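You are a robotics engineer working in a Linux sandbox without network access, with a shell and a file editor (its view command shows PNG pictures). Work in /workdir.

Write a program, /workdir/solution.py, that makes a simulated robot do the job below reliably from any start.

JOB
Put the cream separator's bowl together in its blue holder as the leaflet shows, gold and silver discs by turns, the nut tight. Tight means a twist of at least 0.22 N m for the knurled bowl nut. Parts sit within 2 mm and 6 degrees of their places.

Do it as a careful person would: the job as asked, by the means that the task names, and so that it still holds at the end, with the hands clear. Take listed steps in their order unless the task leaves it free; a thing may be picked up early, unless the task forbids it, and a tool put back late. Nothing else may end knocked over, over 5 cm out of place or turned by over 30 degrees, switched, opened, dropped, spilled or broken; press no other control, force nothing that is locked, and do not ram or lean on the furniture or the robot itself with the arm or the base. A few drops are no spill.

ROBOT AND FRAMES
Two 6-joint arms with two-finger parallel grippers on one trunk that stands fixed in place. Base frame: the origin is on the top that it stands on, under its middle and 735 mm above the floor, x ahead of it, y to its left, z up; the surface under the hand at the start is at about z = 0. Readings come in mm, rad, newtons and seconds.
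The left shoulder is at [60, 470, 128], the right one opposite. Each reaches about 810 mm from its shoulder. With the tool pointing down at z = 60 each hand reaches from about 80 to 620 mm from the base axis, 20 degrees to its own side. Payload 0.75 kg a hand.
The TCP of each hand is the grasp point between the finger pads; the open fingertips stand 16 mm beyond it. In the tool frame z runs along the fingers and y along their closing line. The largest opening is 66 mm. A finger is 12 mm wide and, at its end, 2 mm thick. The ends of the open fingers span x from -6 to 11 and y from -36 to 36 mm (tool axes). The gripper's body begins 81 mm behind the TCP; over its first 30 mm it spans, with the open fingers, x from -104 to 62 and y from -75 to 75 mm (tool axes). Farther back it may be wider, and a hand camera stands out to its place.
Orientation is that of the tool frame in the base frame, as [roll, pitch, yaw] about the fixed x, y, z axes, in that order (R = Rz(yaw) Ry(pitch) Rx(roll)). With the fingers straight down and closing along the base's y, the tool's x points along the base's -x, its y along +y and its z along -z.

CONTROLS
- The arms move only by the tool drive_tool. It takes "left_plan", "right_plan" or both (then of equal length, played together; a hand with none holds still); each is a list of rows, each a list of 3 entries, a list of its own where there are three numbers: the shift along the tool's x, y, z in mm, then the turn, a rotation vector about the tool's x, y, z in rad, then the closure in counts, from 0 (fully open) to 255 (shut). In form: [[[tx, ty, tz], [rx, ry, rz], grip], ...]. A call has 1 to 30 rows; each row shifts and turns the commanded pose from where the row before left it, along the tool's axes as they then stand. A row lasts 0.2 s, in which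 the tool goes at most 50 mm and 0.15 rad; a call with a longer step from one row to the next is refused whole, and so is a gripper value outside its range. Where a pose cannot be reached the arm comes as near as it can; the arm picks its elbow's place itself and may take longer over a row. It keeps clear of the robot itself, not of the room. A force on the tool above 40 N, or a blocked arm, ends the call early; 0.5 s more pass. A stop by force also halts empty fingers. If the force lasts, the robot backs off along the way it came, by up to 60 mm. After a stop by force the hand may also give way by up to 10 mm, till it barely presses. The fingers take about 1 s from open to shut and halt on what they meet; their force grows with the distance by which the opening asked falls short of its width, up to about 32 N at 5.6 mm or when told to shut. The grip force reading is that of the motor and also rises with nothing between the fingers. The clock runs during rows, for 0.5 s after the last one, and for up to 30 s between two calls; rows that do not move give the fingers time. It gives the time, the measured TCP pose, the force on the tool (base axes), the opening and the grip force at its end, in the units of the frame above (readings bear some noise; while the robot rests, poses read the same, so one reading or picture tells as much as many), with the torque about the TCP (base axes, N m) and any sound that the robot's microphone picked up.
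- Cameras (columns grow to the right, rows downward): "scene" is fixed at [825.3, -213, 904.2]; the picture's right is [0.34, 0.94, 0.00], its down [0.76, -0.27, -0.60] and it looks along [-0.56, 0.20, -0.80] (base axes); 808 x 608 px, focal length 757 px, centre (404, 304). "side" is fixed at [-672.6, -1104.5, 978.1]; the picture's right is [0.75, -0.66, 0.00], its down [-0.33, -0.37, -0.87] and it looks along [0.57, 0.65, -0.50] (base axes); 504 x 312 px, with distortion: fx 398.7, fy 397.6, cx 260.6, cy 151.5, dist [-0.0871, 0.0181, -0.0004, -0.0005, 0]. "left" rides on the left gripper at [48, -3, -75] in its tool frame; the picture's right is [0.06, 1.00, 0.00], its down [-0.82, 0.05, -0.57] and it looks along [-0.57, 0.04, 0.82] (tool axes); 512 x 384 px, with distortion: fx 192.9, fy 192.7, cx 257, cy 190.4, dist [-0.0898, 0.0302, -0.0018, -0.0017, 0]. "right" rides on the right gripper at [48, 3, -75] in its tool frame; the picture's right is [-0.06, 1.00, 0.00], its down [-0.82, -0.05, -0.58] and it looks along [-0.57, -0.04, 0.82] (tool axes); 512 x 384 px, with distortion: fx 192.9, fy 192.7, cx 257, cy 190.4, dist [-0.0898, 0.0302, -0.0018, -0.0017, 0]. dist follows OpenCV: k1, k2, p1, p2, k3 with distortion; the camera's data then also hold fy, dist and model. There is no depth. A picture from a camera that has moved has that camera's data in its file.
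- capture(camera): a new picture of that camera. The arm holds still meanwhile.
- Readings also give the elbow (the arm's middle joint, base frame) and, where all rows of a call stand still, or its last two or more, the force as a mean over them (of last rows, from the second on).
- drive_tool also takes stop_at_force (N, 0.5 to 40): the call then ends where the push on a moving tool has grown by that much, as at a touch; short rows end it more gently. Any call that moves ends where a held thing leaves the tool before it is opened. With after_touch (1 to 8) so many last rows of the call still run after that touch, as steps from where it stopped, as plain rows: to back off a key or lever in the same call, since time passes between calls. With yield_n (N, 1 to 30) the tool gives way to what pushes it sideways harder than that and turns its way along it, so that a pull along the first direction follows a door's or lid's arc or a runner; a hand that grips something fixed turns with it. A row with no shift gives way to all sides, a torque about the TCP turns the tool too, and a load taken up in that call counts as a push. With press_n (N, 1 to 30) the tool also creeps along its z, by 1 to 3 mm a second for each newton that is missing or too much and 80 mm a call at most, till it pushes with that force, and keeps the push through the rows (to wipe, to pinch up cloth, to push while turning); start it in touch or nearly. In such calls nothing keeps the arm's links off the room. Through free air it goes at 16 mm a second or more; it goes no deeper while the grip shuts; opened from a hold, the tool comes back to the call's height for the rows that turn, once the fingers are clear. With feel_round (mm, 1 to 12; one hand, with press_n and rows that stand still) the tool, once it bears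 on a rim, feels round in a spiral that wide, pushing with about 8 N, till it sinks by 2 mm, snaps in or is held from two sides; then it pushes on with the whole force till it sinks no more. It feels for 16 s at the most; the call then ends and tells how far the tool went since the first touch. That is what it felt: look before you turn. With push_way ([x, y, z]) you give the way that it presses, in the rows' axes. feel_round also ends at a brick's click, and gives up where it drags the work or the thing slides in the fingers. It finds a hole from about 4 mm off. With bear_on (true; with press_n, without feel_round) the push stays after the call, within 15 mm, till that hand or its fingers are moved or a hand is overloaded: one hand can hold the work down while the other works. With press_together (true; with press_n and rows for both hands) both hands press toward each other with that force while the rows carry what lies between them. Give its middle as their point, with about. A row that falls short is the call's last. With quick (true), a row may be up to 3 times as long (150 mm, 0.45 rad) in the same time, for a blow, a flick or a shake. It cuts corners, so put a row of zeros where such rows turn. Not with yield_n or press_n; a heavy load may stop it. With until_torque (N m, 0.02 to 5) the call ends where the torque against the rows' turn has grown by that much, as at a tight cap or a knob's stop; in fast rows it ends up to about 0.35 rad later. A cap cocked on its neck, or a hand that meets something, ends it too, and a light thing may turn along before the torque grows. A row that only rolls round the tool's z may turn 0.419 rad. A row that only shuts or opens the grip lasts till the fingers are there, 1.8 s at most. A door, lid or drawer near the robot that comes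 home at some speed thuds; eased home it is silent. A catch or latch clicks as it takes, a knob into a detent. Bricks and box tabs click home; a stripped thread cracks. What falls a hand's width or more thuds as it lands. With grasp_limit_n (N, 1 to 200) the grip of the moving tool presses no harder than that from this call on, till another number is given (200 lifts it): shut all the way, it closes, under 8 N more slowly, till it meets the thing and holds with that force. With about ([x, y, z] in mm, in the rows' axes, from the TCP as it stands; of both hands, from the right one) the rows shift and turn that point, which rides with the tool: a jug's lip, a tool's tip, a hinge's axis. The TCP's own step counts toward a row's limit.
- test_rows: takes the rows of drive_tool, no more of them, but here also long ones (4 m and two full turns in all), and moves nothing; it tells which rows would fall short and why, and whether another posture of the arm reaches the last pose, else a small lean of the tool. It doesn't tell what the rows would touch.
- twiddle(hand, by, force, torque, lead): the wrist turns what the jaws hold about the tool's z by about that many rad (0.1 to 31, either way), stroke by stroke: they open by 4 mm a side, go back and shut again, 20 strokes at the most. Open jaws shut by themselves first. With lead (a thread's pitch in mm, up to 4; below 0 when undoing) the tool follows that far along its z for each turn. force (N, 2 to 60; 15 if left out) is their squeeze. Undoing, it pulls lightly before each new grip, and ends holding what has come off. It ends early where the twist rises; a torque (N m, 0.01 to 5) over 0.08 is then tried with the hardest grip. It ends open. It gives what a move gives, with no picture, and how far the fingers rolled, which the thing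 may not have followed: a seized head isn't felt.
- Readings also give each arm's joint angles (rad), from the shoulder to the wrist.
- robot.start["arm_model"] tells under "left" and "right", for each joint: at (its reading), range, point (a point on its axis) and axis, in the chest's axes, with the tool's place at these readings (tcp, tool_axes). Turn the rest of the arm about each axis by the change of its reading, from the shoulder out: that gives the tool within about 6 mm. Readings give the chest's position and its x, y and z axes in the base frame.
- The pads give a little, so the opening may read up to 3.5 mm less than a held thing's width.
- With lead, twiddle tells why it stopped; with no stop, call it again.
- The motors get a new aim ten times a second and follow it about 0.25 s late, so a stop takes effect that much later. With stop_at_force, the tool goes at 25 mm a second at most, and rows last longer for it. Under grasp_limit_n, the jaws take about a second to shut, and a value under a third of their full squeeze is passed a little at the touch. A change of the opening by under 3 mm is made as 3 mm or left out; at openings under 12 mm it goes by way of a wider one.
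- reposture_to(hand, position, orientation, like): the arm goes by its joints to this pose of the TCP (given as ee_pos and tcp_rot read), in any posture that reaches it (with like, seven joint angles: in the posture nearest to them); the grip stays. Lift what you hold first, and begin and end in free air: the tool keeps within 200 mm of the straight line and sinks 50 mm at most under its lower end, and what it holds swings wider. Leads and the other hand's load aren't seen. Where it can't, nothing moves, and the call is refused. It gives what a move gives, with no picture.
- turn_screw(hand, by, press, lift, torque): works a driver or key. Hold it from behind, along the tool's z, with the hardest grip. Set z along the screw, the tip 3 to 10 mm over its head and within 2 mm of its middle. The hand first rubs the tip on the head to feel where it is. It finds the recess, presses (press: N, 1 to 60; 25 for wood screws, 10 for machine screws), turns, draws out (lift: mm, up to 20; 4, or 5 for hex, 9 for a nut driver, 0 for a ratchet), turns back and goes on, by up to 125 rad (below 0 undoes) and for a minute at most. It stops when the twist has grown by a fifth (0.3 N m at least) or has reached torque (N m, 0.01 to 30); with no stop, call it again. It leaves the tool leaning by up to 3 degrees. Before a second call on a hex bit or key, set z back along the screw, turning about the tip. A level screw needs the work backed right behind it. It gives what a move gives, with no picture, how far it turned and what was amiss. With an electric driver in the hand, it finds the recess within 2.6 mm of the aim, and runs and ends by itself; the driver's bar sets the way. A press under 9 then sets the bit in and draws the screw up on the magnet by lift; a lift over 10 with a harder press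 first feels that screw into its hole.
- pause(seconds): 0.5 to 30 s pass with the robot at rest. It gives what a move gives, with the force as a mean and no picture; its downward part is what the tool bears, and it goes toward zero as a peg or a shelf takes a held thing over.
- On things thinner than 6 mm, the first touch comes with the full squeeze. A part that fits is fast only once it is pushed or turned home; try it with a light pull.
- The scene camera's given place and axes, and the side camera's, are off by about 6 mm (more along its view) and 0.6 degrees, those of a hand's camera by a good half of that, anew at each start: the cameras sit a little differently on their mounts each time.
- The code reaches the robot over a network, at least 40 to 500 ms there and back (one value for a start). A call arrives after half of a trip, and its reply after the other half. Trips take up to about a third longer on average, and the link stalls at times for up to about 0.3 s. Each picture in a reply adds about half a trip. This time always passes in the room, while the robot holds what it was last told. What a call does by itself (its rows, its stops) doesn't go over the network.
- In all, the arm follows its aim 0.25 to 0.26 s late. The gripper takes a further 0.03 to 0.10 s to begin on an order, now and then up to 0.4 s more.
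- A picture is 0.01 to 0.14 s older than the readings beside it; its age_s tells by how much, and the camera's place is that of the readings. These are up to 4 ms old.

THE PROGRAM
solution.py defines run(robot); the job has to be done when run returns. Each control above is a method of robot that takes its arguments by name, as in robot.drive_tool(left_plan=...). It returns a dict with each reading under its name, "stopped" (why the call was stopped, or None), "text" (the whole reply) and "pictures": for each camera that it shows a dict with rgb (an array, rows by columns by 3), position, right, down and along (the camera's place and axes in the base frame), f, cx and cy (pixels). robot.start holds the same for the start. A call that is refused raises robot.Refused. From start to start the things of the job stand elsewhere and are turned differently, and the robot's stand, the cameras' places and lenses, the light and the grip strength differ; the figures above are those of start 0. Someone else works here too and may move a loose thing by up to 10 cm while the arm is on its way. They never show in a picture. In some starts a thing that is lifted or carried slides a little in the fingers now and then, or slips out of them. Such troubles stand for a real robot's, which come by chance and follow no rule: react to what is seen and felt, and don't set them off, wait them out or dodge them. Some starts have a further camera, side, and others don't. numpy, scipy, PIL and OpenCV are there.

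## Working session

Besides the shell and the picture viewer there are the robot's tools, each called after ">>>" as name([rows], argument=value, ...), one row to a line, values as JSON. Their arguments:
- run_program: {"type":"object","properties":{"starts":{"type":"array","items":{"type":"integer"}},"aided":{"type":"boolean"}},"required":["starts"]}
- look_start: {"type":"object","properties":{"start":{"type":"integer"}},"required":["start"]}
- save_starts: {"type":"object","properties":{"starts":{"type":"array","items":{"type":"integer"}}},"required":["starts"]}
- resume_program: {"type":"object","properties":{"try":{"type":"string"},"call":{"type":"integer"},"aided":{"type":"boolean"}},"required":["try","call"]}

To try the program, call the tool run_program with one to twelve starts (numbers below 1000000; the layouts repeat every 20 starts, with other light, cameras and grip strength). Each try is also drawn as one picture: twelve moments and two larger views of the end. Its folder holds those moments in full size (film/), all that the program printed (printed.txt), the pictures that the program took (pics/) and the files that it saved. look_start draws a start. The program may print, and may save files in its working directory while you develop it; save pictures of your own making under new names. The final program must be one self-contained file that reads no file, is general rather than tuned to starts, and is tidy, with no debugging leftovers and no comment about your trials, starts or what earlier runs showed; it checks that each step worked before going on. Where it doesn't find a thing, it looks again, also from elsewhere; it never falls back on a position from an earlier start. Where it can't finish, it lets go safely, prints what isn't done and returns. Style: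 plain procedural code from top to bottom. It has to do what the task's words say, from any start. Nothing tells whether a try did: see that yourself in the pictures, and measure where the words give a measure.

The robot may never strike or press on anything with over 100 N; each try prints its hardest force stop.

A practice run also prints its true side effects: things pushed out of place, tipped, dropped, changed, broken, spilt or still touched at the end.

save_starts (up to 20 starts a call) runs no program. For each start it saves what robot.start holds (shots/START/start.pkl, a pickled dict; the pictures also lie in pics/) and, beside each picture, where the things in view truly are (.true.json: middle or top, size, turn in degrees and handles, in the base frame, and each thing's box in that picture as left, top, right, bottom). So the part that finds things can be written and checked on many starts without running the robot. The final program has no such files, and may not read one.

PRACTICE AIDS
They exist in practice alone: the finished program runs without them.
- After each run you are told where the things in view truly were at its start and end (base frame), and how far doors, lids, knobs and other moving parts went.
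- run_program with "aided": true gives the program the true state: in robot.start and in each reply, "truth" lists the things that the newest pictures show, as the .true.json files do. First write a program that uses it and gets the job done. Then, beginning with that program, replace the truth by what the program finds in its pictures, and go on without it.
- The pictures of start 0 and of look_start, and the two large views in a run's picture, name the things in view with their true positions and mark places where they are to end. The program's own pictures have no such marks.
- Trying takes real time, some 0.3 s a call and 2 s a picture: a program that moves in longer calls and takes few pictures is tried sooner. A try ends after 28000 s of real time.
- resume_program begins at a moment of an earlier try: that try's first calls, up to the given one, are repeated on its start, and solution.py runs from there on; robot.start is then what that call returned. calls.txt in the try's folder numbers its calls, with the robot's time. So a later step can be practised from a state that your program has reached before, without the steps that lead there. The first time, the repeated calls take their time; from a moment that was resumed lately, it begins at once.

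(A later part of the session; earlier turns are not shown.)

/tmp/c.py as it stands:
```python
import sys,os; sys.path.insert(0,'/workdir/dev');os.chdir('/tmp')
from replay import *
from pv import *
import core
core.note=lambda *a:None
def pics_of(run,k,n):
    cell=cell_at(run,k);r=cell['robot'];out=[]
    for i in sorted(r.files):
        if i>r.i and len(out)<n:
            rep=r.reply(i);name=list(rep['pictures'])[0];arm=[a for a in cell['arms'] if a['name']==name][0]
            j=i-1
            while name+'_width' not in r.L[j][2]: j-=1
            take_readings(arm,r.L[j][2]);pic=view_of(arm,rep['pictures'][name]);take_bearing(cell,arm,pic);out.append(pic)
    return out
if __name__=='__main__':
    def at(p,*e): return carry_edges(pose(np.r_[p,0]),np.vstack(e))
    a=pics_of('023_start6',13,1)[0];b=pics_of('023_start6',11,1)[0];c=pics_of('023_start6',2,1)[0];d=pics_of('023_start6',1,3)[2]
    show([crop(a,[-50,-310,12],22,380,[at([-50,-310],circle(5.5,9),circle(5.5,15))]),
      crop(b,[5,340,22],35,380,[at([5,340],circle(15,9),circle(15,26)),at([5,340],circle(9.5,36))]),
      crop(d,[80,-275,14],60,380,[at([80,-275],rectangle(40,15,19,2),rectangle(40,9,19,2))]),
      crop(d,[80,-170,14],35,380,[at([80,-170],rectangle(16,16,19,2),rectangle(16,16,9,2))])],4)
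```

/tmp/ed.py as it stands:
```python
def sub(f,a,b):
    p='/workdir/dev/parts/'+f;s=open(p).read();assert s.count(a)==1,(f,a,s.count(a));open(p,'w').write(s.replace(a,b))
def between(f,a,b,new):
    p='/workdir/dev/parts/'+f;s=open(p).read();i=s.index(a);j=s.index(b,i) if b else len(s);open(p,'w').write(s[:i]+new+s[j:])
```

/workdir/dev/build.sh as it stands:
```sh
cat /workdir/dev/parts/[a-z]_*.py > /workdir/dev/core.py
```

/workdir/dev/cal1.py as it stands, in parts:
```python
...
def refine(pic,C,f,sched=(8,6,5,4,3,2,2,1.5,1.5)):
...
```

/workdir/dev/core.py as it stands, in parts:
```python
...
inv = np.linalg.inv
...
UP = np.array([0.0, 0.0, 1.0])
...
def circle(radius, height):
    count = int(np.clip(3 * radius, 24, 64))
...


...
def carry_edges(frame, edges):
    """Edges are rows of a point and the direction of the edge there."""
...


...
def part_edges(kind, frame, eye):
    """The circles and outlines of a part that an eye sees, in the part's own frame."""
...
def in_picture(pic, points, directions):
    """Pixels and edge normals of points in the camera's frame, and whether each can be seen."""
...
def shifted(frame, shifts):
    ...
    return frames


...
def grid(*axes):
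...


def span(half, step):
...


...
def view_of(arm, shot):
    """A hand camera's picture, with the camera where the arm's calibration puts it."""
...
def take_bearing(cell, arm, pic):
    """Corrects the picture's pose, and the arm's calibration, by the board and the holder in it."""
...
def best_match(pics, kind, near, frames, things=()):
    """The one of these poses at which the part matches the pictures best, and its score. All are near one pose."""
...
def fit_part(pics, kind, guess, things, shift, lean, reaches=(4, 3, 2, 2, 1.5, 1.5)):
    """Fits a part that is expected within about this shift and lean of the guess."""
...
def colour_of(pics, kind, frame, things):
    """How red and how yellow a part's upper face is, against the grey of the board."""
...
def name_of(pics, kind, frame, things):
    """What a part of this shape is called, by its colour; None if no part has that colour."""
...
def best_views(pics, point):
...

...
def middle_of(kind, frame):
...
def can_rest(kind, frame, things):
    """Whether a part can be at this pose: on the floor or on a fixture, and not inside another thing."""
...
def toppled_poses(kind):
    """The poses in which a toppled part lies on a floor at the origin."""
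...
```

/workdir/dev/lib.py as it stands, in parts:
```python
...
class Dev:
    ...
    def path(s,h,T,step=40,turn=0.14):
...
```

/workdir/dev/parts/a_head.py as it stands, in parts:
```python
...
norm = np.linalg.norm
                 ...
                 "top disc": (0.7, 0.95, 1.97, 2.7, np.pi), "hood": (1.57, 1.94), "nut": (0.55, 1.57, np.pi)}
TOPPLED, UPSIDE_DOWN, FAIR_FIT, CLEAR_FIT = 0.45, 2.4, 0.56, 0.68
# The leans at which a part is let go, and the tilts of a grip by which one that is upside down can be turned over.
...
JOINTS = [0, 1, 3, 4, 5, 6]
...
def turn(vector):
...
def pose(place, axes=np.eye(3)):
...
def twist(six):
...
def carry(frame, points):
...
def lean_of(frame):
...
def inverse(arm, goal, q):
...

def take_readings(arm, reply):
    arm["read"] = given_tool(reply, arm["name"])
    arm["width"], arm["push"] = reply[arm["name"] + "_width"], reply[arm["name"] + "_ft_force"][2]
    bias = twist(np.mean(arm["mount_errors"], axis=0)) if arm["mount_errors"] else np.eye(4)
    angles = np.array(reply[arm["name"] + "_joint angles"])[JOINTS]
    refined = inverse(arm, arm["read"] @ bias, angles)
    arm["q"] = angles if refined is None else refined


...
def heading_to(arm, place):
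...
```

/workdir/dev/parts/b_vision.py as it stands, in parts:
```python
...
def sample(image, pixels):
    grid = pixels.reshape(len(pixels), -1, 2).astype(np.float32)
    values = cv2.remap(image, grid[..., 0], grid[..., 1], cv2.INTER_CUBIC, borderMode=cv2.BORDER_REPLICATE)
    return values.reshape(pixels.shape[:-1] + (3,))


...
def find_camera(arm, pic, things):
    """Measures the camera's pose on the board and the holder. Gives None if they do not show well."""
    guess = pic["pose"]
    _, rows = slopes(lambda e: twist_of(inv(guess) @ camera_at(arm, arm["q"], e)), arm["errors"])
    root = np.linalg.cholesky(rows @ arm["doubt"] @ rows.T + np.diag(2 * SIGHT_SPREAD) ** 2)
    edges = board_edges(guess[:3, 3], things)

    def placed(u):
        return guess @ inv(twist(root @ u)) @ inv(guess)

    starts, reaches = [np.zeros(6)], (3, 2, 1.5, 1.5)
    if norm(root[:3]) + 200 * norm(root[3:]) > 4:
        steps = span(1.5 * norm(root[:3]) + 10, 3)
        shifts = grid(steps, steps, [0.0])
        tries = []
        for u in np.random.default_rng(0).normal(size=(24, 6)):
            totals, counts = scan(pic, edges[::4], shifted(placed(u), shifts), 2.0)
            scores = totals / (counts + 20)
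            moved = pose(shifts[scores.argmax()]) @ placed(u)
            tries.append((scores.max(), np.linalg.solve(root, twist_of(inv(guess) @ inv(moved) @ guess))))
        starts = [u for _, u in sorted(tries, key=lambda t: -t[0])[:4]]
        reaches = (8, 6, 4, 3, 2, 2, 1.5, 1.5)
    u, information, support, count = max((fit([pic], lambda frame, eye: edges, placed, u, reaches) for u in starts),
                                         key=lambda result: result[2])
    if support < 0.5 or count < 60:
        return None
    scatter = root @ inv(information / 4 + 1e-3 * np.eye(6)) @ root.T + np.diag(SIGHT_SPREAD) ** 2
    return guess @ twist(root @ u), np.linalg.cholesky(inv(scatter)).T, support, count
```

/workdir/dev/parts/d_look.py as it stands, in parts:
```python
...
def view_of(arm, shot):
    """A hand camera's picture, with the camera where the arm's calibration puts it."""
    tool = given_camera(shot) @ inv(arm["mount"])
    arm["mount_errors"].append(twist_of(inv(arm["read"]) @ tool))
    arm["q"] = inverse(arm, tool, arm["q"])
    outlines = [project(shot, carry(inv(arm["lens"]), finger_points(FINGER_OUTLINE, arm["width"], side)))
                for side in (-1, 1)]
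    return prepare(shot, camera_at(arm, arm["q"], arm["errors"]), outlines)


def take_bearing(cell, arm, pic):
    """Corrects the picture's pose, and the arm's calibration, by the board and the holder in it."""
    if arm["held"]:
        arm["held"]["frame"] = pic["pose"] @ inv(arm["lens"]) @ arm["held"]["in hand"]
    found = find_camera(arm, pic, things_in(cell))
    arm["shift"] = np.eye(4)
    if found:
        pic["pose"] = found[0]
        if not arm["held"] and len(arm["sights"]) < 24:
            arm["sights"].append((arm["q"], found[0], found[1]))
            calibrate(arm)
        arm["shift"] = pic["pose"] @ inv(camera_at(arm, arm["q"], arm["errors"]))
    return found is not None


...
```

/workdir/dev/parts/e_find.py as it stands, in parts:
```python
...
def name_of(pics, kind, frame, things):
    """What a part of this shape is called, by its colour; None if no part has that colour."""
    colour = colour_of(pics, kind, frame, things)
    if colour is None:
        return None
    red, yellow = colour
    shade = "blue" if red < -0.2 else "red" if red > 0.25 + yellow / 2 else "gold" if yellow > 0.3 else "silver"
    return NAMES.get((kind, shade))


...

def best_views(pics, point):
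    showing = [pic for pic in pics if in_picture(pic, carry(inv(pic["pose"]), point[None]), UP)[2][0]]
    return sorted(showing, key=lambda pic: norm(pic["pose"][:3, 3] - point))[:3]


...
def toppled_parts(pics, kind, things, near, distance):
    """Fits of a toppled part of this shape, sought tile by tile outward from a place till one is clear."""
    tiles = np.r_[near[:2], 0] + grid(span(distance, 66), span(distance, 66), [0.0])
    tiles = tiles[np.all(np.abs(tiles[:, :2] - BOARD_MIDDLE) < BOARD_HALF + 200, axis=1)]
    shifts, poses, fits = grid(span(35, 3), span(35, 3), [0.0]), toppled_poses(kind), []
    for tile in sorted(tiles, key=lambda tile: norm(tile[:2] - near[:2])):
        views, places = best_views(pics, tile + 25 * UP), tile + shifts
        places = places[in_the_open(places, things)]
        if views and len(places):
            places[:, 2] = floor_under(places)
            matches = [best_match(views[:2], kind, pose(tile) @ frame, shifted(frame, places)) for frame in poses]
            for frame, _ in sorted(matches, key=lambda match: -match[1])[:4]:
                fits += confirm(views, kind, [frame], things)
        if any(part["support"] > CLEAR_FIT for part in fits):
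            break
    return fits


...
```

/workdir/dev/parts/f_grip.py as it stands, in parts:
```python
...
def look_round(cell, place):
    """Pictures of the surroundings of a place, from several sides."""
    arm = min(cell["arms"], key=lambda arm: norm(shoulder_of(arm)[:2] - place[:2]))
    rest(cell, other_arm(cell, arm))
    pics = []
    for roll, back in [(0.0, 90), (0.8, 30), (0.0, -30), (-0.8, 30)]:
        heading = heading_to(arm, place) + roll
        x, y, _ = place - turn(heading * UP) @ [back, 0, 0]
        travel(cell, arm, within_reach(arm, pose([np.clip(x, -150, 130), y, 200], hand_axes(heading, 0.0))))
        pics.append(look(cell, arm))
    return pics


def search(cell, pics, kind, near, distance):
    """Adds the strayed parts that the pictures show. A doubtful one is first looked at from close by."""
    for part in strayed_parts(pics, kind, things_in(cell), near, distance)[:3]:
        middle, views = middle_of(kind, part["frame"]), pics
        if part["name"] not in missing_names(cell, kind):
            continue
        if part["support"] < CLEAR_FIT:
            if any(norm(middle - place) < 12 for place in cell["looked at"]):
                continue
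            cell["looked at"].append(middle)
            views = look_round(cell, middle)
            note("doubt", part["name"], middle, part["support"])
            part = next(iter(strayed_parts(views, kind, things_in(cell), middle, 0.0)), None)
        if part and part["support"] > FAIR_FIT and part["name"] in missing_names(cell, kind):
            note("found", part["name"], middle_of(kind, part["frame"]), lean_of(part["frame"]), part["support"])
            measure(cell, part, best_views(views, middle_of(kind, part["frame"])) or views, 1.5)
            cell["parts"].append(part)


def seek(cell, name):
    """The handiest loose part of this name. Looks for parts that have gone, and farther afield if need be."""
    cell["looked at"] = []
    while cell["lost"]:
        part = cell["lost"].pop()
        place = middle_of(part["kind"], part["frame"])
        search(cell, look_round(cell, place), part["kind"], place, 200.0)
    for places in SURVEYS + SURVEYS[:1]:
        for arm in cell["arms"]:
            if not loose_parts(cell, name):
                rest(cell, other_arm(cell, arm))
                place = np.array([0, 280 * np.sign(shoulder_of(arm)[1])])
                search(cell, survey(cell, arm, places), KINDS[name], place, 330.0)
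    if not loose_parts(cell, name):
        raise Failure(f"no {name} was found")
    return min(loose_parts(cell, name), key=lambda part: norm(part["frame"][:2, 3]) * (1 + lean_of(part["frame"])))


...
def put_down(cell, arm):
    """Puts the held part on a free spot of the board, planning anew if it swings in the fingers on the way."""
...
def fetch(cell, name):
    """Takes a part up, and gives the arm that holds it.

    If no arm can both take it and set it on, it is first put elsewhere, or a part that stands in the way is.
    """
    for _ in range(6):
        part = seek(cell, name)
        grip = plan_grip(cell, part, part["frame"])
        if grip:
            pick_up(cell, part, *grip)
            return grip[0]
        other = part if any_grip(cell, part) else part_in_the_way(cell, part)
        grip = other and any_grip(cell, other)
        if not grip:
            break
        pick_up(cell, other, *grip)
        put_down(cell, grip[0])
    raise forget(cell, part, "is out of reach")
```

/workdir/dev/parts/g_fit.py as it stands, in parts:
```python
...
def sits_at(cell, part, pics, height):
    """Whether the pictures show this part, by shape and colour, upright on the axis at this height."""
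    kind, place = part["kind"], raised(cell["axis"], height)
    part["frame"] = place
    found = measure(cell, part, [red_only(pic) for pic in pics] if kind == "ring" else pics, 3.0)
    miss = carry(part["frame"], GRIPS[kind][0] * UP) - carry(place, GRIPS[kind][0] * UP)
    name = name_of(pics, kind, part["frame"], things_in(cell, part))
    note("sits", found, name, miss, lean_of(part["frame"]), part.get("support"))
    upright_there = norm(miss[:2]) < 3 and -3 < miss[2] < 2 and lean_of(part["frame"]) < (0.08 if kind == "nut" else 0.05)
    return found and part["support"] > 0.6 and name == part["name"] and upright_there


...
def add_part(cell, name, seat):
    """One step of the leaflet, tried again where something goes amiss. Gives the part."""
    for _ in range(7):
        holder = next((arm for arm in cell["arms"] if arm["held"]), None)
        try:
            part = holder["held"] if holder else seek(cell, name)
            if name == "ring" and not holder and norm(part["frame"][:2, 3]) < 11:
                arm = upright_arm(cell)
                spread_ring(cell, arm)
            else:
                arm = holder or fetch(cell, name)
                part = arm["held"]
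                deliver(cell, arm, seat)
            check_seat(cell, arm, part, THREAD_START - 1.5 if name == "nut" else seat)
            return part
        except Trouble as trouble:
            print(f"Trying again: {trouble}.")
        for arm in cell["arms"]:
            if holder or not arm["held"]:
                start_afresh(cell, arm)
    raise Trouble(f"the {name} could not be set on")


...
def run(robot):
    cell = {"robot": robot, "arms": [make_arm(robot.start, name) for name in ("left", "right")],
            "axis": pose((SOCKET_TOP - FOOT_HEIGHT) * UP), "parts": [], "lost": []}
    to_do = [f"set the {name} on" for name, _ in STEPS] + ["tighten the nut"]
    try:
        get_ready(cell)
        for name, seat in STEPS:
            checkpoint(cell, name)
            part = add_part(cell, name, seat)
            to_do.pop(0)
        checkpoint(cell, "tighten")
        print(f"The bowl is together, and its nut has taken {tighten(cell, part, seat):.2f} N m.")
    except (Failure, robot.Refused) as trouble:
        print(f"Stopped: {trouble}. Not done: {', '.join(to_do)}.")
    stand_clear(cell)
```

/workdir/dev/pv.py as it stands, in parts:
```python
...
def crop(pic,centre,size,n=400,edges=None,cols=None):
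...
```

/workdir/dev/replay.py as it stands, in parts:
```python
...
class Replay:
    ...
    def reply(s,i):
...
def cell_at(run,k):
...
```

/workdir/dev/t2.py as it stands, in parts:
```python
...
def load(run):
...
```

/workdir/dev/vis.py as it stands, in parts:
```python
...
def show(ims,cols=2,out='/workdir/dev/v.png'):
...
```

```bash
cd /tmp; cat > g3.py <<'E'
from c import *
cell=cell_at('035_start104',12);r=cell['robot'];out=[]
P=np.array([-228,-247,31.])
for i in sorted(r.files):
    rep=r.reply(i);name=list(rep['pictures'])[0];arm=[a for a in cell['arms'] if a['name']==name][0]
    j=i-1
    while name+'_width' not in r.L[j][2]: j-=1
    take_readings(arm,r.L[j][2]);pic=view_of(arm,rep['pictures'][name])
    if best_views([pic],P):
        ok=take_bearing(cell,arm,pic);print(i,name,ok,pic['pose'][:3,3].round());out.append(pic)
pickle.dump([{a:b for a,b in p.items() if a not in('maps',)} for p in out],open('hoodpics.pkl','wb'))
V=best_views(out,P)
res=[]
for fr in toppled_poses('hood'):
    res.append(best_match(V[:2],'hood',pose(P*[1,1,0])@fr,shifted(fr,P*[1,1,0]+grid(span(12,3),span(12,3),[0.]))))
res.sort(key=lambda m:-m[1]);print([round(float(s),2) for _,s in res[:5]])
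f,s=fit_part(V,'hood',res[0][0],[],5.,.06);print(middle_of('hood',f),lean_of(f),s,name_of(V,'hood',f,[]),colour_of(V,'hood',f,[]),can_rest('hood',f,[]))
show([crop(p,P,75,330,[carry_edges(f,part_edges('hood',f,p['pose'][:3,3]))]) for p in V],4)
E
python3 g3.py
```

```text
3 right True [-168. -275.  275.]
5 right True [-124. -216.  272.]
31 right True [-171. -193.  281.]
55 right True [-160. -238.  285.]
67 left True [-84. 134. 286.]
70 right True [ -15. -306.  282.]
73 right True [ -23. -343.  290.]
77 right True [ -77. -136.  280.]
99 right True [-173. -195.  282.]
[0.39, 0.39, 0.38, 0.36, 0.35]
[-230.57 -235.59   31.93] 1.5457530152718086 0.42956877 None None True
```

View /workdir/dev/v.png

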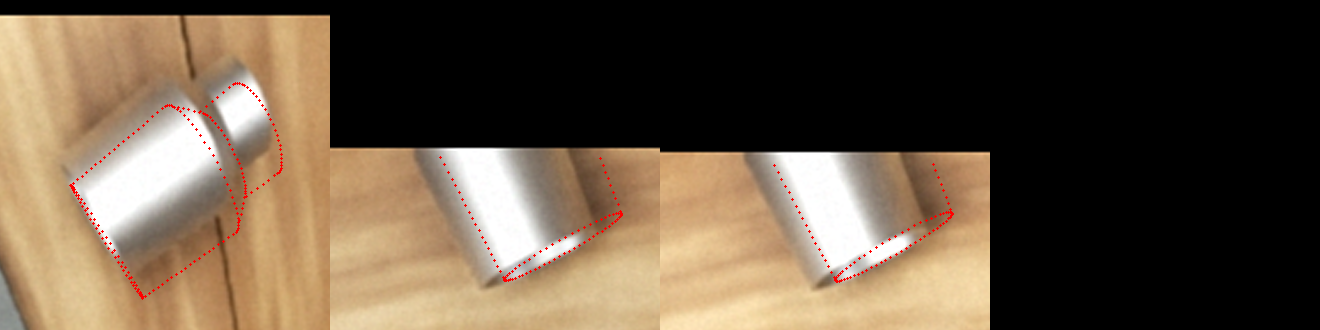

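```bash
cd /tmp; cat > f6.py <<'E'
from ed import *
sub('e_find.py','''def best_views(pics, point):
    showing = [pic for pic in pics if in_picture(pic, carry(inv(pic["pose"]), point[None]), UP)[2][0]]
''','''def best_views(pics, point, radius=0.0):
    """The nearest pictures that show a point and so much round it."""
    points = point + circle(radius, 0.0)[:, :3]
    showing = [pic for pic in pics if in_picture(pic, carry(inv(pic["pose"]), points), UP)[2].mean() > 0.8]
''')
sub('e_find.py','best_views(pics, tile + 25 * UP), tile + shifts','best_views(pics, tile + 25 * UP, 45.0), tile + shifts')
sub('e_find.py','''    colour = colour_of(pics, kind, frame, things)
    if colour is None:''','''    if kind in ("spindle", "distributor", "hood") and lean_of(frame) > 1:
        return kind
    colour = colour_of(pics, kind, frame, things)
    if colour is None:''')
E
python3 f6.py; sh /workdir/dev/build.sh; cat > g4.py <<'E'
from c import *
out=[dict(p,maps={}) for p in pickle.load(open('hoodpics.pkl','rb'))]
P=np.array([-228,-247,31.]);print([p['pose'][:3,3].round().tolist() for p in best_views(out,P,45.)])
true=pose(P,turn(np.radians(103)*UP))
for S in ([0,1],[5,6,7]):
    pics=[out[i] for i in S];V=best_views(pics,P,45.)
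    if not V: print('none');continue
    res=[best_match(V[:2],'hood',pose(P*[1,1,0])@fr,shifted(fr,P*[1,1,0]+grid(span(30,3),span(30,3),[0.]))) for fr in toppled_poses('hood')]
    res.sort(key=lambda m:-m[1])
    for fr,sc in res[:4]:
        f,s=fit_part(V,'hood',fr,[],5.,.06);print(len(V),'%.2f'%sc,middle_of('hood',f),f[:3,2],'%.2f'%s)
f,s=fit_part(V,'hood',res[0][0],[],5.,.06)
show([crop(p,P,75,330,[carry_edges(f,part_edges('hood',f,p['pose'][:3,3]))]) for p in V],4)
E
python3 g4.py
```

```text
[[-168.0, -275.0, 275.0], [-124.0, -216.0, 272.0], [-77.0, -136.0, 280.0]]
2 0.43 [-228.32 -247.07   30.71] [-0.97 -0.23 -0.  ] 0.66
2 0.42 [-228.33 -247.07   30.72] [-0.97 -0.23 -0.  ] 0.67
2 0.37 [-227.08 -276.21   33.9 ] [-0.05  1.    0.02] 0.31
2 0.36 [-225.84 -220.53   31.11] [ 0.18 -0.98 -0.05] 0.33
3 0.58 [-228.34 -247.13   30.47] [-0.97 -0.24  0.02] 0.73
3 0.52 [-228.33 -247.14   30.45] [-0.97 -0.24  0.02] 0.74
3 0.44 [-215.37 -254.4    29.71] [ 0.81  0.38 -0.44] 0.32
3 0.41 [-217.38 -235.37   32.2 ] [ 0.91 -0.02 -0.41] 0.34
```

View /workdir/dev/v.png

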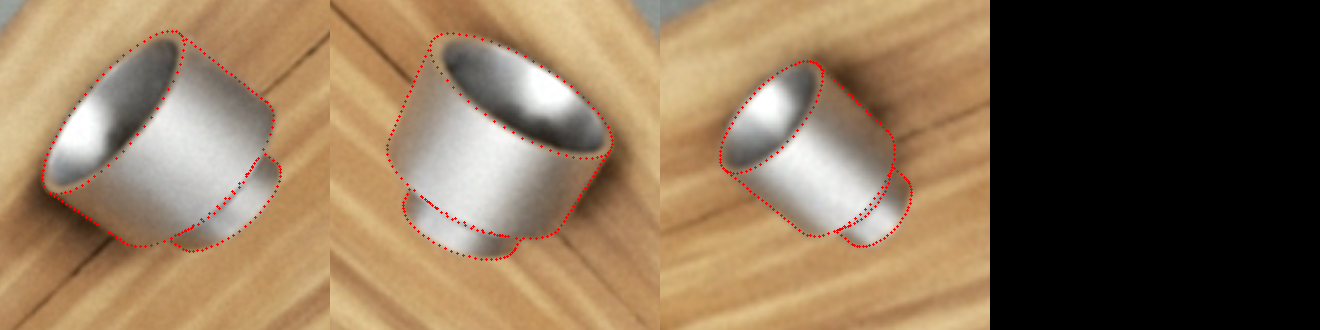

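```bash
cd /workdir; python3 dev/res2.py 034_start104 12 -159 -142
```

```text
034_start104 666
```

>>> resume_program(try="034_start104", call=666, aided=true)

```text
start 104: the program ran to its end; ended at 1502 s after 108 calls; force stops 0; side effects: none; picture: runs/036_start104/film.png
truly, at the start (base frame, mm): bowl spindle middle [327.0, -188.0, 64.0], turned -75.0 degrees; sealing ring middle [415.0, -260.0, 22.0], turned -90.0 degrees; milk distributor middle [489.0, -384.0, 39.0], turned -140.0 degrees; pipped disc middle [340.0, 270.0, 32.0], turned -90.0 degrees; plain disc middle [250.0, 185.0, 32.0], turned -90.0 degrees; pipped disc middle [250.0, 355.0, 32.0], turned -90.0 degrees; plain disc middle [340.0, 185.0, 32.0], turned -90.0 degrees; pipped disc middle [430.0, 270.0, 32.0], turned -90.0 degrees; plain disc middle [340.0, 355.0, 32.0], turned -90.0 degrees; pipped disc middle [430.0, 185.0, 32.0], turned -90.0 degrees; plain disc middle [250.0, 270.0, 32.0], turned -90.0 degrees; necked top disc middle [430.0, 355.0, 39.0], turned -90.0 degrees; bowl hood middle [198.0, -115.0, 46.0], turned -165.0 degrees; knurled bowl nut middle [285.0, -295.0, 18.0], turned -90.0 degrees; separator bowl holder middle [335.0, 15.0, 24.0], turned -90.0 degrees; separator parts board middle [345.0, 15.0, 20.0], turned -90.0 degrees
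truly, at the end (base frame, mm): bowl spindle middle [335.0, 15.0, 83.0], turned -91.0 degrees; sealing ring middle [334.0, 15.0, 50.0], turned -122.0 degrees; milk distributor middle [335.0, 14.0, 83.0], turned -128.0 degrees; pipped disc middle [335.0, 14.0, 73.0], turned -112.0 degrees; plain disc middle [335.0, 14.0, 77.0], turned -92.0 degrees; pipped disc middle [334.0, 14.0, 91.0], turned -113.0 degrees; plain disc middle [335.0, 14.0, 68.0], turned -102.0 degrees; pipped disc middle [335.0, 14.0, 82.0], turned -107.0 degrees; plain disc middle [334.0, 14.0, 95.0], turned -126.0 degrees; pipped disc middle [334.0, 14.0, 64.0], turned -109.0 degrees; plain disc middle [335.0, 15.0, 86.0], turned -103.0 degrees; necked top disc middle [335.0, 15.0, 107.0], turned -136.0 degrees; bowl hood middle [107.0, -232.0, 31.0], turned 103.0 degrees; knurled bowl nut middle [285.0, -295.0, 18.0], turned -90.0 degrees; separator parts board middle [345.0, 15.0, 20.0], turned -90.0 degrees; separator bowl holder middle [335.0, 15.0, 24.0], turned -90.0 degrees
None calls 109 cpu 754
```

```bash
cd /workdir; grep -vE "^   \.|shake|  down|  near|  at" runs/036_start104/out.txt | cut -c1-160 | head -30; python3 dev/res2.py 034_start102 2 172 -432
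```

```text
===== 12 hood # 1
doubt hood [-228.45 -246.99   31.36] 0.53240746
Stopped no hood was found
034_start102 150
```

>>> resume_program(try="034_start102", call=150, aided=true)

```text
start 102: the program ran to its end; ended at 467 s after 89 calls; force stops 0; side effects: none; picture: runs/037_start102/film.png
truly, at the start (base frame, mm): bowl spindle middle [360.0, -206.0, 64.0], turned 96.0 degrees; sealing ring middle [415.0, -360.0, 22.0], turned -90.0 degrees; milk distributor middle [481.0, -519.0, 39.0], turned 5.0 degrees; pipped disc middle [340.0, 170.0, 32.0], turned -90.0 degrees; plain disc middle [250.0, 85.0, 32.0], turned -90.0 degrees; pipped disc middle [250.0, 255.0, 32.0], turned -90.0 degrees; plain disc middle [340.0, 85.0, 32.0], turned -90.0 degrees; pipped disc middle [430.0, 170.0, 32.0], turned -90.0 degrees; plain disc middle [340.0, 255.0, 32.0], turned -90.0 degrees; pipped disc middle [430.0, 85.0, 32.0], turned -90.0 degrees; plain disc middle [250.0, 170.0, 32.0], turned -90.0 degrees; necked top disc middle [430.0, 255.0, 39.0], turned -90.0 degrees; bowl hood middle [234.0, -229.0, 46.0], turned -34.0 degrees; knurled bowl nut middle [269.0, -353.0, 18.0], turned 145.0 degrees; separator bowl holder middle [335.0, -85.0, 24.0], turned -90.0 degrees; separator parts board middle [345.0, -85.0, 20.0], turned -90.0 degrees
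truly, at the end (base frame, mm): bowl spindle middle [334.0, -85.0, 83.0], turned 90.0 degrees; sealing ring middle [335.0, -85.0, 50.0], turned -126.0 degrees; milk distributor middle [334.0, -85.0, 83.0], turned 73.0 degrees; pipped disc middle [340.0, 170.0, 32.0], turned -90.0 degrees; plain disc middle [250.0, 85.0, 32.0], turned -90.0 degrees; pipped disc middle [250.0, 255.0, 32.0], turned -90.0 degrees; plain disc middle [340.0, 85.0, 32.0], turned -90.0 degrees; pipped disc middle [430.0, 170.0, 32.0], turned -90.0 degrees; plain disc middle [340.0, 255.0, 32.0], turned -90.0 degrees; pipped disc middle [430.0, 85.0, 32.0], turned -90.0 degrees; plain disc middle [250.0, 170.0, 32.0], turned -90.0 degrees; necked top disc middle [430.0, 255.0, 39.0], turned -90.0 degrees; bowl hood middle [234.0, -229.0, 46.0], turned -34.0 degrees; knurled bowl nut middle [269.0, -353.0, 18.0], turned 145.0 degrees; separator bowl holder middle [335.0, -85.0, 24.0], turned -90.0 degrees; separator parts board middle [345.0, -85.0, 20.0], turned -90.0 degrees
None calls 90 cpu 18
```

```bash
cd /workdir; grep -vE "^   \.|shake|  down|  near|  at" runs/037_start102/out.txt | cut -c1-160 | head -30; python3 dev/res2.py 034_start112 0 42 -158
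```

```text
===== 2 distributor # 1
found distributor [ 297.18 -417.17   17.12] 1.827 0.75275046
pick distributor right 0.0 2.0 [ 270.77 -430.     24.03] 1.821
put [-98.56  86.42  63.87] 0.711 1.289 0.7
found distributor [-114.69   64.49   39.04] 0.004 0.824
pick distributor right 1.178 0.0 [-114.86   64.55    9.31] 0.0
hold distributor 0.7025933 [-0.74  0.03 -0.14  0.   -0.    0.  ] 18.8
hold distributor 0.68644905 [-0.13  0.09  0.1   0.    0.    0.  ] 18.8
hold distributor 0.66337854 [-0.07  0.02  0.11  0.    0.    0.  ] 18.8
hold distributor 0.6667315 [-0.03 -0.03  0.09 -0.    0.    0.  ] 18.8
sits True distributor [-1.04 -0.5   0.16] 0.0 0.74611855
   TRUE #88 bowspi(-1,0) 28-137 t0 searin(0,0) 47-52 t0 mildis(-1,0) 53-113 t0
034_start112 63
```

```bash
cd /tmp; cat > f7.py <<'E'
from ed import *
sub('f_grip.py','''        heading = heading_to(arm, place) + roll
        x, y, _ =''','''        heading = (heading_to(arm, place) if place[0] > -180 else np.pi) + roll
        x, y, _ =''')
E
python3 f7.py; sh /workdir/dev/build.sh; cd /workdir; python3 dev/res2.py 034_start112 0 42 -158
```

```text
034_start112 63
```

>>> resume_program(try="034_start112", call=63, aided=true)

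```text
start 112: the program ran to its end; ended at 614 s after 108 calls; force stops 0; side effects: none; picture: runs/038_start112/film.png
truly, at the start (base frame, mm): bowl spindle middle [365.0, -139.0, 64.0], turned -29.0 degrees; sealing ring middle [415.0, -260.0, 22.0], turned -90.0 degrees; milk distributor middle [436.0, -439.0, 36.0], turned -72.0 degrees; pipped disc middle [340.0, 270.0, 32.0], turned -90.0 degrees; plain disc middle [250.0, 185.0, 32.0], turned -90.0 degrees; pipped disc middle [250.0, 355.0, 32.0], turned -90.0 degrees; plain disc middle [340.0, 185.0, 32.0], turned -90.0 degrees; pipped disc middle [430.0, 270.0, 32.0], turned -90.0 degrees; plain disc middle [340.0, 355.0, 32.0], turned -90.0 degrees; pipped disc middle [430.0, 185.0, 32.0], turned -90.0 degrees; plain disc middle [250.0, 270.0, 32.0], turned -90.0 degrees; necked top disc middle [430.0, 355.0, 39.0], turned -90.0 degrees; bowl hood middle [226.0, -157.0, 46.0], turned -43.0 degrees; knurled bowl nut middle [293.0, -333.0, 18.0], turned 87.0 degrees; separator bowl holder middle [335.0, 15.0, 24.0], turned -90.0 degrees; separator parts board middle [345.0, 15.0, 20.0], turned -90.0 degrees
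truly, at the end (base frame, mm): bowl spindle middle [377.0, -122.0, 63.0], turned 5.0 degrees; sealing ring middle [415.0, -260.0, 22.0], turned -90.0 degrees; milk distributor middle [436.0, -439.0, 36.0], turned -72.0 degrees; pipped disc middle [340.0, 270.0, 32.0], turned -90.0 degrees; plain disc middle [250.0, 185.0, 32.0], turned -90.0 degrees; pipped disc middle [250.0, 355.0, 32.0], turned -90.0 degrees; plain disc middle [340.0, 185.0, 32.0], turned -90.0 degrees; pipped disc middle [430.0, 270.0, 32.0], turned -90.0 degrees; plain disc middle [340.0, 355.0, 32.0], turned -90.0 degrees; pipped disc middle [430.0, 185.0, 32.0], turned -90.0 degrees; plain disc middle [250.0, 270.0, 32.0], turned -90.0 degrees; necked top disc middle [430.0, 355.0, 39.0], turned -90.0 degrees; bowl hood middle [226.0, -157.0, 46.0], turned -43.0 degrees; knurled bowl nut middle [293.0, -333.0, 18.0], turned 87.0 degrees; separator parts board middle [345.0, 15.0, 20.0], turned -90.0 degrees; separator bowl holder middle [335.0, 15.0, 24.0], turned -90.0 degrees
None calls 109 cpu 610
```

```bash
cd /workdir; grep -vE "^   \.|shake|  down|  near|  at" runs/038_start112/out.txt | cut -c1-160 | head -30; python3 dev/res2.py 034_start104 12 -159 -142
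```

```text
===== 0 spindle # 1
doubt spindle [  42.75 -136.6    62.92] 0.5775676
Stopped no spindle was found
034_start104 666
```

>>> resume_program(try="034_start104", call=666, aided=true)

```text
start 104: the program ran to its end; ended at 1421 s after 136 calls; force stops 0; side effects: none; picture: runs/039_start104/film.png
truly, at the start (base frame, mm): bowl spindle middle [327.0, -188.0, 64.0], turned -75.0 degrees; sealing ring middle [415.0, -260.0, 22.0], turned -90.0 degrees; milk distributor middle [489.0, -384.0, 39.0], turned -140.0 degrees; pipped disc middle [340.0, 270.0, 32.0], turned -90.0 degrees; plain disc middle [250.0, 185.0, 32.0], turned -90.0 degrees; pipped disc middle [250.0, 355.0, 32.0], turned -90.0 degrees; plain disc middle [340.0, 185.0, 32.0], turned -90.0 degrees; pipped disc middle [430.0, 270.0, 32.0], turned -90.0 degrees; plain disc middle [340.0, 355.0, 32.0], turned -90.0 degrees; pipped disc middle [430.0, 185.0, 32.0], turned -90.0 degrees; plain disc middle [250.0, 270.0, 32.0], turned -90.0 degrees; necked top disc middle [430.0, 355.0, 39.0], turned -90.0 degrees; bowl hood middle [198.0, -115.0, 46.0], turned -165.0 degrees; knurled bowl nut middle [285.0, -295.0, 18.0], turned -90.0 degrees; separator bowl holder middle [335.0, 15.0, 24.0], turned -90.0 degrees; separator parts board middle [345.0, 15.0, 20.0], turned -90.0 degrees
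truly, at the end (base frame, mm): bowl spindle middle [335.0, 15.0, 83.0], turned -91.0 degrees; sealing ring middle [334.0, 15.0, 50.0], turned -122.0 degrees; bowl hood middle [335.0, 14.0, 89.0], turned 143.0 degrees; knurled bowl nut middle [285.0, -295.0, 18.0], turned -90.0 degrees; separator parts board middle [345.0, 15.0, 20.0], turned -90.0 degrees; separator bowl holder middle [335.0, 15.0, 24.0], turned -90.0 degrees
/workdir/dev/core.py:1501: RuntimeWarning: invalid value encountered in arccos
  note("put", hand[:3, 3], heading_of(hand), np.arccos(-hand[2, 2]), np.arccos(axis[2]))
None calls 137 cpu 347
```

```bash
cd /workdir; grep -vE "^   \.|shake|  down|  near|  at" runs/039_start104/out.txt | cut -c1-160 | head -30
```

```text
===== 12 hood # 1
doubt hood [-228.65 -246.85   31.01] 0.5368457
found hood [-228.31 -247.01   31.12] 1.558 0.6747798
pick hood right -3.142 -0.56 [-190.6  -238.67   31.69] 1.579
hold hood 0.65482557 [-0.05  0.21  0.39 -0.   -0.   -0.  ] 40.0
put [-100.45  -87.27   84.28] 1.645 0.555 nan
pick hood left -2.945 0.24 [-100.63  -94.64    9.3 ] 0.0
hold hood 0.86929834 [-1.62  0.06  0.38  0.    0.   -0.  ] 40.3
sits True hood [ 0.16 -1.09  0.53] 0.0 0.8358115
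   TRUE #135 bowspi(0,0) 28-137 t0 searin(-1,0) 47-52 t0 bowhoo(0,-1) 52-127 t0 mildis(0,-1) 53-113 t0 pipdis(-1,-1) 58-70 t0 pladis(0,-1) 62-74 t0 pipdis(0,-1)
```

```bash
cd /tmp; cat > f8.py <<'E'
from ed import *
sub('f_grip.py','if part and part["support"] > FAIR_FIT and part["name"]','if part and part["name"]')
sub('a_head.py','TOPPLED, UPSIDE_DOWN, FAIR_FIT, CLEAR_FIT = 0.45, 2.4, 0.56, 0.68','TOPPLED, UPSIDE_DOWN, CLEAR_FIT = 0.45, 2.4, 0.68')
sub('f_grip.py','np.arccos(-hand[2, 2]), np.arccos(axis[2]))','np.arccos(-hand[2, 2]), lean_of(hand @ part["in hand"]))')
E
python3 f8.py; sh /workdir/dev/build.sh; cd /workdir; python3 dev/res2.py 034_start112 0 42 -158
```

```text
034_start112 63
```

>>> resume_program(try="034_start112", call=63, aided=true)

```text
start 112: the program ran to its end; ended at 301 s after 72 calls; force stops 0; side effects: none; picture: runs/040_start112/film.png
truly, at the start (base frame, mm): bowl spindle middle [365.0, -139.0, 64.0], turned -29.0 degrees; sealing ring middle [415.0, -260.0, 22.0], turned -90.0 degrees; milk distributor middle [436.0, -439.0, 36.0], turned -72.0 degrees; pipped disc middle [340.0, 270.0, 32.0], turned -90.0 degrees; plain disc middle [250.0, 185.0, 32.0], turned -90.0 degrees; pipped disc middle [250.0, 355.0, 32.0], turned -90.0 degrees; plain disc middle [340.0, 185.0, 32.0], turned -90.0 degrees; pipped disc middle [430.0, 270.0, 32.0], turned -90.0 degrees; plain disc middle [340.0, 355.0, 32.0], turned -90.0 degrees; pipped disc middle [430.0, 185.0, 32.0], turned -90.0 degrees; plain disc middle [250.0, 270.0, 32.0], turned -90.0 degrees; necked top disc middle [430.0, 355.0, 39.0], turned -90.0 degrees; bowl hood middle [226.0, -157.0, 46.0], turned -43.0 degrees; knurled bowl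 nut middle [293.0, -333.0, 18.0], turned 87.0 degrees; separator bowl holder middle [335.0, 15.0, 24.0], turned -90.0 degrees; separator parts board middle [345.0, 15.0, 20.0], turned -90.0 degrees
truly, at the end (base frame, mm): bowl spindle middle [335.0, 14.0, 83.0], turned 90.0 degrees; sealing ring middle [415.0, -260.0, 22.0], turned -90.0 degrees; milk distributor middle [436.0, -439.0, 36.0], turned -72.0 degrees; pipped disc middle [340.0, 270.0, 32.0], turned -90.0 degrees; plain disc middle [250.0, 185.0, 32.0], turned -90.0 degrees; pipped disc middle [250.0, 355.0, 32.0], turned -90.0 degrees; plain disc middle [340.0, 185.0, 32.0], turned -90.0 degrees; pipped disc middle [430.0, 270.0, 32.0], turned -90.0 degrees; plain disc middle [340.0, 355.0, 32.0], turned -90.0 degrees; pipped disc middle [430.0, 185.0, 32.0], turned -90.0 degrees; plain disc middle [250.0, 270.0, 32.0], turned -90.0 degrees; necked top disc middle [430.0, 355.0, 39.0], turned -90.0 degrees; bowl hood middle [226.0, -157.0, 46.0], turned -43.0 degrees; knurled bowl nut middle [293.0, -333.0, 18.0], turned 87.0 degrees; separator parts board middle [345.0, 15.0, 20.0], turned -90.0 degrees; separator bowl holder middle [335.0, 15.0, 24.0], turned -90.0 degrees
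None calls 73 cpu 54
```

```bash
cd /workdir; grep -vE "^   \.|shake|  down|  near|  at" runs/040_start112/out.txt | cut -c1-160 | head -30
```

```text
===== 0 spindle # 1
doubt spindle [  42.89 -136.55   63.06] 0.5825678
found spindle [  42.87 -136.28   62.19] 0.455 0.54448533
pick spindle right -3.142 0.24 [  66.9  -134.34   13.21] 0.451
hold spindle 0.6277266 [-0.17 -0.05  0.03  0.   -0.   -0.  ] 11.2
foot 0.094 0.72230256
foot 0.096 0.6486592
sits True spindle [-0.17 -0.24 -0.22] 0.0 0.8142128
   TRUE #71 bowspi(0,-1) 28-137 t0
```

```bash
cd /tmp; cat > f9.py <<'E'
from ed import *
sub('g_fit.py','''holder = next((arm for arm in cell["arms"] if arm["held"]), None)''','''carrier = next((arm for arm in cell["arms"] if arm["held"] and arm["held"]["name"] == name), None)''')
sub('g_fit.py','''part = holder["held"] if holder else seek(cell, name)
            if name == "ring" and not holder and''','''part = carrier["held"] if carrier else seek(cell, name)
            if name == "ring" and not carrier and''')
sub('g_fit.py','arm = holder or fetch','arm = carrier or fetch')
sub('g_fit.py','if holder or not arm["held"]:','if carrier or not arm["held"]:')
sub('f_grip.py','''    for _ in range(6):
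        part = seek(cell, name)
''','''    for arm in cell["arms"]:
        if arm["held"]:
            put_down(cell, arm)
    for _ in range(6):
        part = seek(cell, name)
''')
sub('a_head.py','''def take_readings(arm, reply):''','''def refine(arm, tool, angles):
    """Sets the arm's joint angles by the tool's pose, which is read more finely than they are."""
    refined = inverse(arm, tool, angles)
    arm["q"] = angles if refined is None else refined


def take_readings(arm, reply):''')
sub('a_head.py','''    angles = np.array(reply[arm["name"] + "_joint angles"])[JOINTS]
    refined = inverse(arm, arm["read"] @ bias, angles)
    arm["q"] = angles if refined is None else refined
''','''    refine(arm, arm["read"] @ bias, np.array(reply[arm["name"] + "_joint angles"])[JOINTS])
''')
sub('d_look.py','arm["q"] = inverse(arm, tool, arm["q"])','refine(arm, tool, arm["q"])')
sub('g_fit.py','''    upright_there = norm(miss[:2]) < 3 and -3 < miss[2] < 2 and lean_of(part["frame"]) < (0.08 if kind == "nut" else 0.05)
    return found and part["support"] > 0.6 and name == part["name"] and upright_there
''','''    in_place = norm(miss[:2]) < 3 and -3 < miss[2] < 2 and lean_of(part["frame"]) < (0.08 if kind == "nut" else 0.05)
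    return found and part["support"] > 0.6 and name == part["name"] and in_place
''')
sub('b_vision.py','''    return guess @ twist(root @ u), np.linalg.cholesky(inv(scatter)).T, support, count''','''    return guess @ twist(root @ u), np.linalg.cholesky(inv(scatter)).T''')
sub('b_vision.py','''    """Measures the camera's pose on the board and the holder. Gives None if they do not show well."""''','''    """The camera's pose by the board and the holder, and its weights. None if they do not show well."""''')
sub('d_look.py','''(arm["q"], found[0], found[1])''','''(arm["q"], *found)''')
sub('g_fit.py','''"parts": [], "lost": []}''','''"parts": [], "lost": [], "looked at": []}''')
E
python3 f9.py; sh /workdir/dev/build.sh; cat > /workdir/dev/final.py <<'E'
"""Writes the standalone solution.py from the parts, without the development lines, and checks it."""
import glob,re,ast,builtins
text=''.join(open(f).read() for f in sorted(glob.glob('/workdir/dev/parts/[a-y]_*.py')))
drop=re.compile(r'^\s*(note\(|truth\(cell\)|checkpoint\(|change = twist_of\(inv\(hand\)|if support < 0\.75 .*note\()')
lines=[l for l in text.split('\n') if not drop.match(l)]
text='\n'.join(lines).rstrip()+'\n';open('/workdir/solution.py','w').write(text)
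tree=ast.parse(text)
loads={n.id for n in ast.walk(tree) if isinstance(n,ast.Name) and isinstance(n.ctx,ast.Load)}
top=[n.name for n in tree.body if isinstance(n,(ast.FunctionDef,ast.ClassDef))]+[m.id for n in tree.body if isinstance(n,ast.Assign) for t in n.targets for m in ast.walk(t) if isinstance(m,ast.Name)]
print('unused',[n for n in top if n not in loads],'twice',{n for n in top if top.count(n)>1})
for f in tree.body:
    if isinstance(f,ast.FunctionDef):
        names=[n for n in ast.walk(f) if isinstance(n,ast.Name)]
        stored={n.id for n in names if isinstance(n.ctx,ast.Store)}|{a.arg for a in ast.walk(f) if isinstance(a,ast.arg)}|{g.name for g in ast.walk(f) if isinstance(g,(ast.FunctionDef,ast.ExceptHandler)) and g is not f}
        used={n.id for n in names if isinstance(n.ctx,ast.Load)}
        bad=used-stored-set(top)-set(dir(builtins))-{'cv2','np','Rotation'};idle=stored-used-{'_',None};shadow=stored&set(top)
        if bad or idle or shadow: print(f.name,'undefined',bad,'idle',idle,'shadows',shadow)
print(len(lines),'lines; long:',[i+1 for i,l in enumerate(lines) if len(l)>120])
E
python3 /workdir/dev/final.py; grep -n "note\|truth\|keep(\|open(\|\.log" /workdir/solution.py | cut -c1-140
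```

```text
unused ['run'] twice set()
posture_for undefined set() idle set() shadows {'roll'}
sample undefined set() idle set() shadows {'grid'}
locate_fingers undefined set() idle {'eye', 'frame'} shadows set()
find_camera undefined set() idle {'eye', 'frame'} shadows set()
straight undefined set() idle set() shadows {'roll'}
study_holder undefined set() idle set() shadows {'roll'}
look_round undefined set() idle set() shadows {'roll'}
seat_strain undefined set() idle set() shadows {'roll'}
plan_release undefined set() idle set() shadows {'roll'}
show_part undefined set() idle set() shadows {'roll'}
find_foot undefined set() idle set() shadows {'roll'}
line_up undefined set() idle set() shadows {'roll'}
spread_ring undefined set() idle set() shadows {'roll'}
1866 lines; long: []
434:    tones = 0.5 * pic["rgb"].astype(np.float32) + 45 * np.log(pic["rgb"].astype(np.float32) + 30)
977:                logs.append(np.log(sample(pic["rgb"], pixels[clear]) + 10.0))
998:def in_the_open(places, things):
1014:    places = places[in_the_open(places, things) & (norm(places - pic["pose"][:3, 3], axis=1) < 440)]
1095:        places = places[in_the_open(places, things)]
```

```bash
cd /workdir/dev; sed -i -E 's/(^def |[ (=])roll\(cell, arm/\1roll_hand(cell, arm/' parts/g_fit.py; python3 - <<'E'
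import sys;sys.path.insert(0,'/tmp')
from ed import *
sub('b_vision.py','''    grid = pixels.reshape(len(pixels), -1, 2).astype(np.float32)
    values = cv2.remap(image, grid[..., 0], grid[..., 1], cv2.INTER_CUBIC''','''    table = pixels.reshape(len(pixels), -1, 2).astype(np.float32)
    values = cv2.remap(image, table[..., 0], table[..., 1], cv2.INTER_CUBIC''')
E
grep -n "roll_hand\| roll(" parts/*.py | cut -c1-150; sh build.sh; python3 final.py; cp /tmp/ed.py /tmp/c.py /tmp/e1.py /workdir/dev/; rm -rf /workdir/dev/parts_041; cp -r parts parts_041; rm -f /workdir/runs/033_*/stock*.pkl
```

```text
parts/g_fit.py:164:def roll_hand(cell, arm, angle, step, **options):
parts/g_fit.py:178:    roll_hand(cell, arm, STROKE, 0.18, until_torque=SNUG_TWIST)
parts/g_fit.py:187:        roll_hand(cell, arm, wrapped(heading_of(hand_at(arm)) - heading_to(arm, place[:3, 3])) - STROKE / 2, 0.4)
parts/g_fit.py:212:    return roll_hand(cell, arm, 0.059, 0.03)[arm["name"] + "_moment"][2]
parts/g_fit.py:240:                snug = bool(roll_hand(cell, arm, STROKE, 0.18, until_torque=SNUG_TWIST)["stopped"])
unused ['run'] twice set()
locate_fingers undefined set() idle {'eye', 'frame'} shadows set()
find_camera undefined set() idle {'eye', 'frame'} shadows set()
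1866 lines; long: []
```

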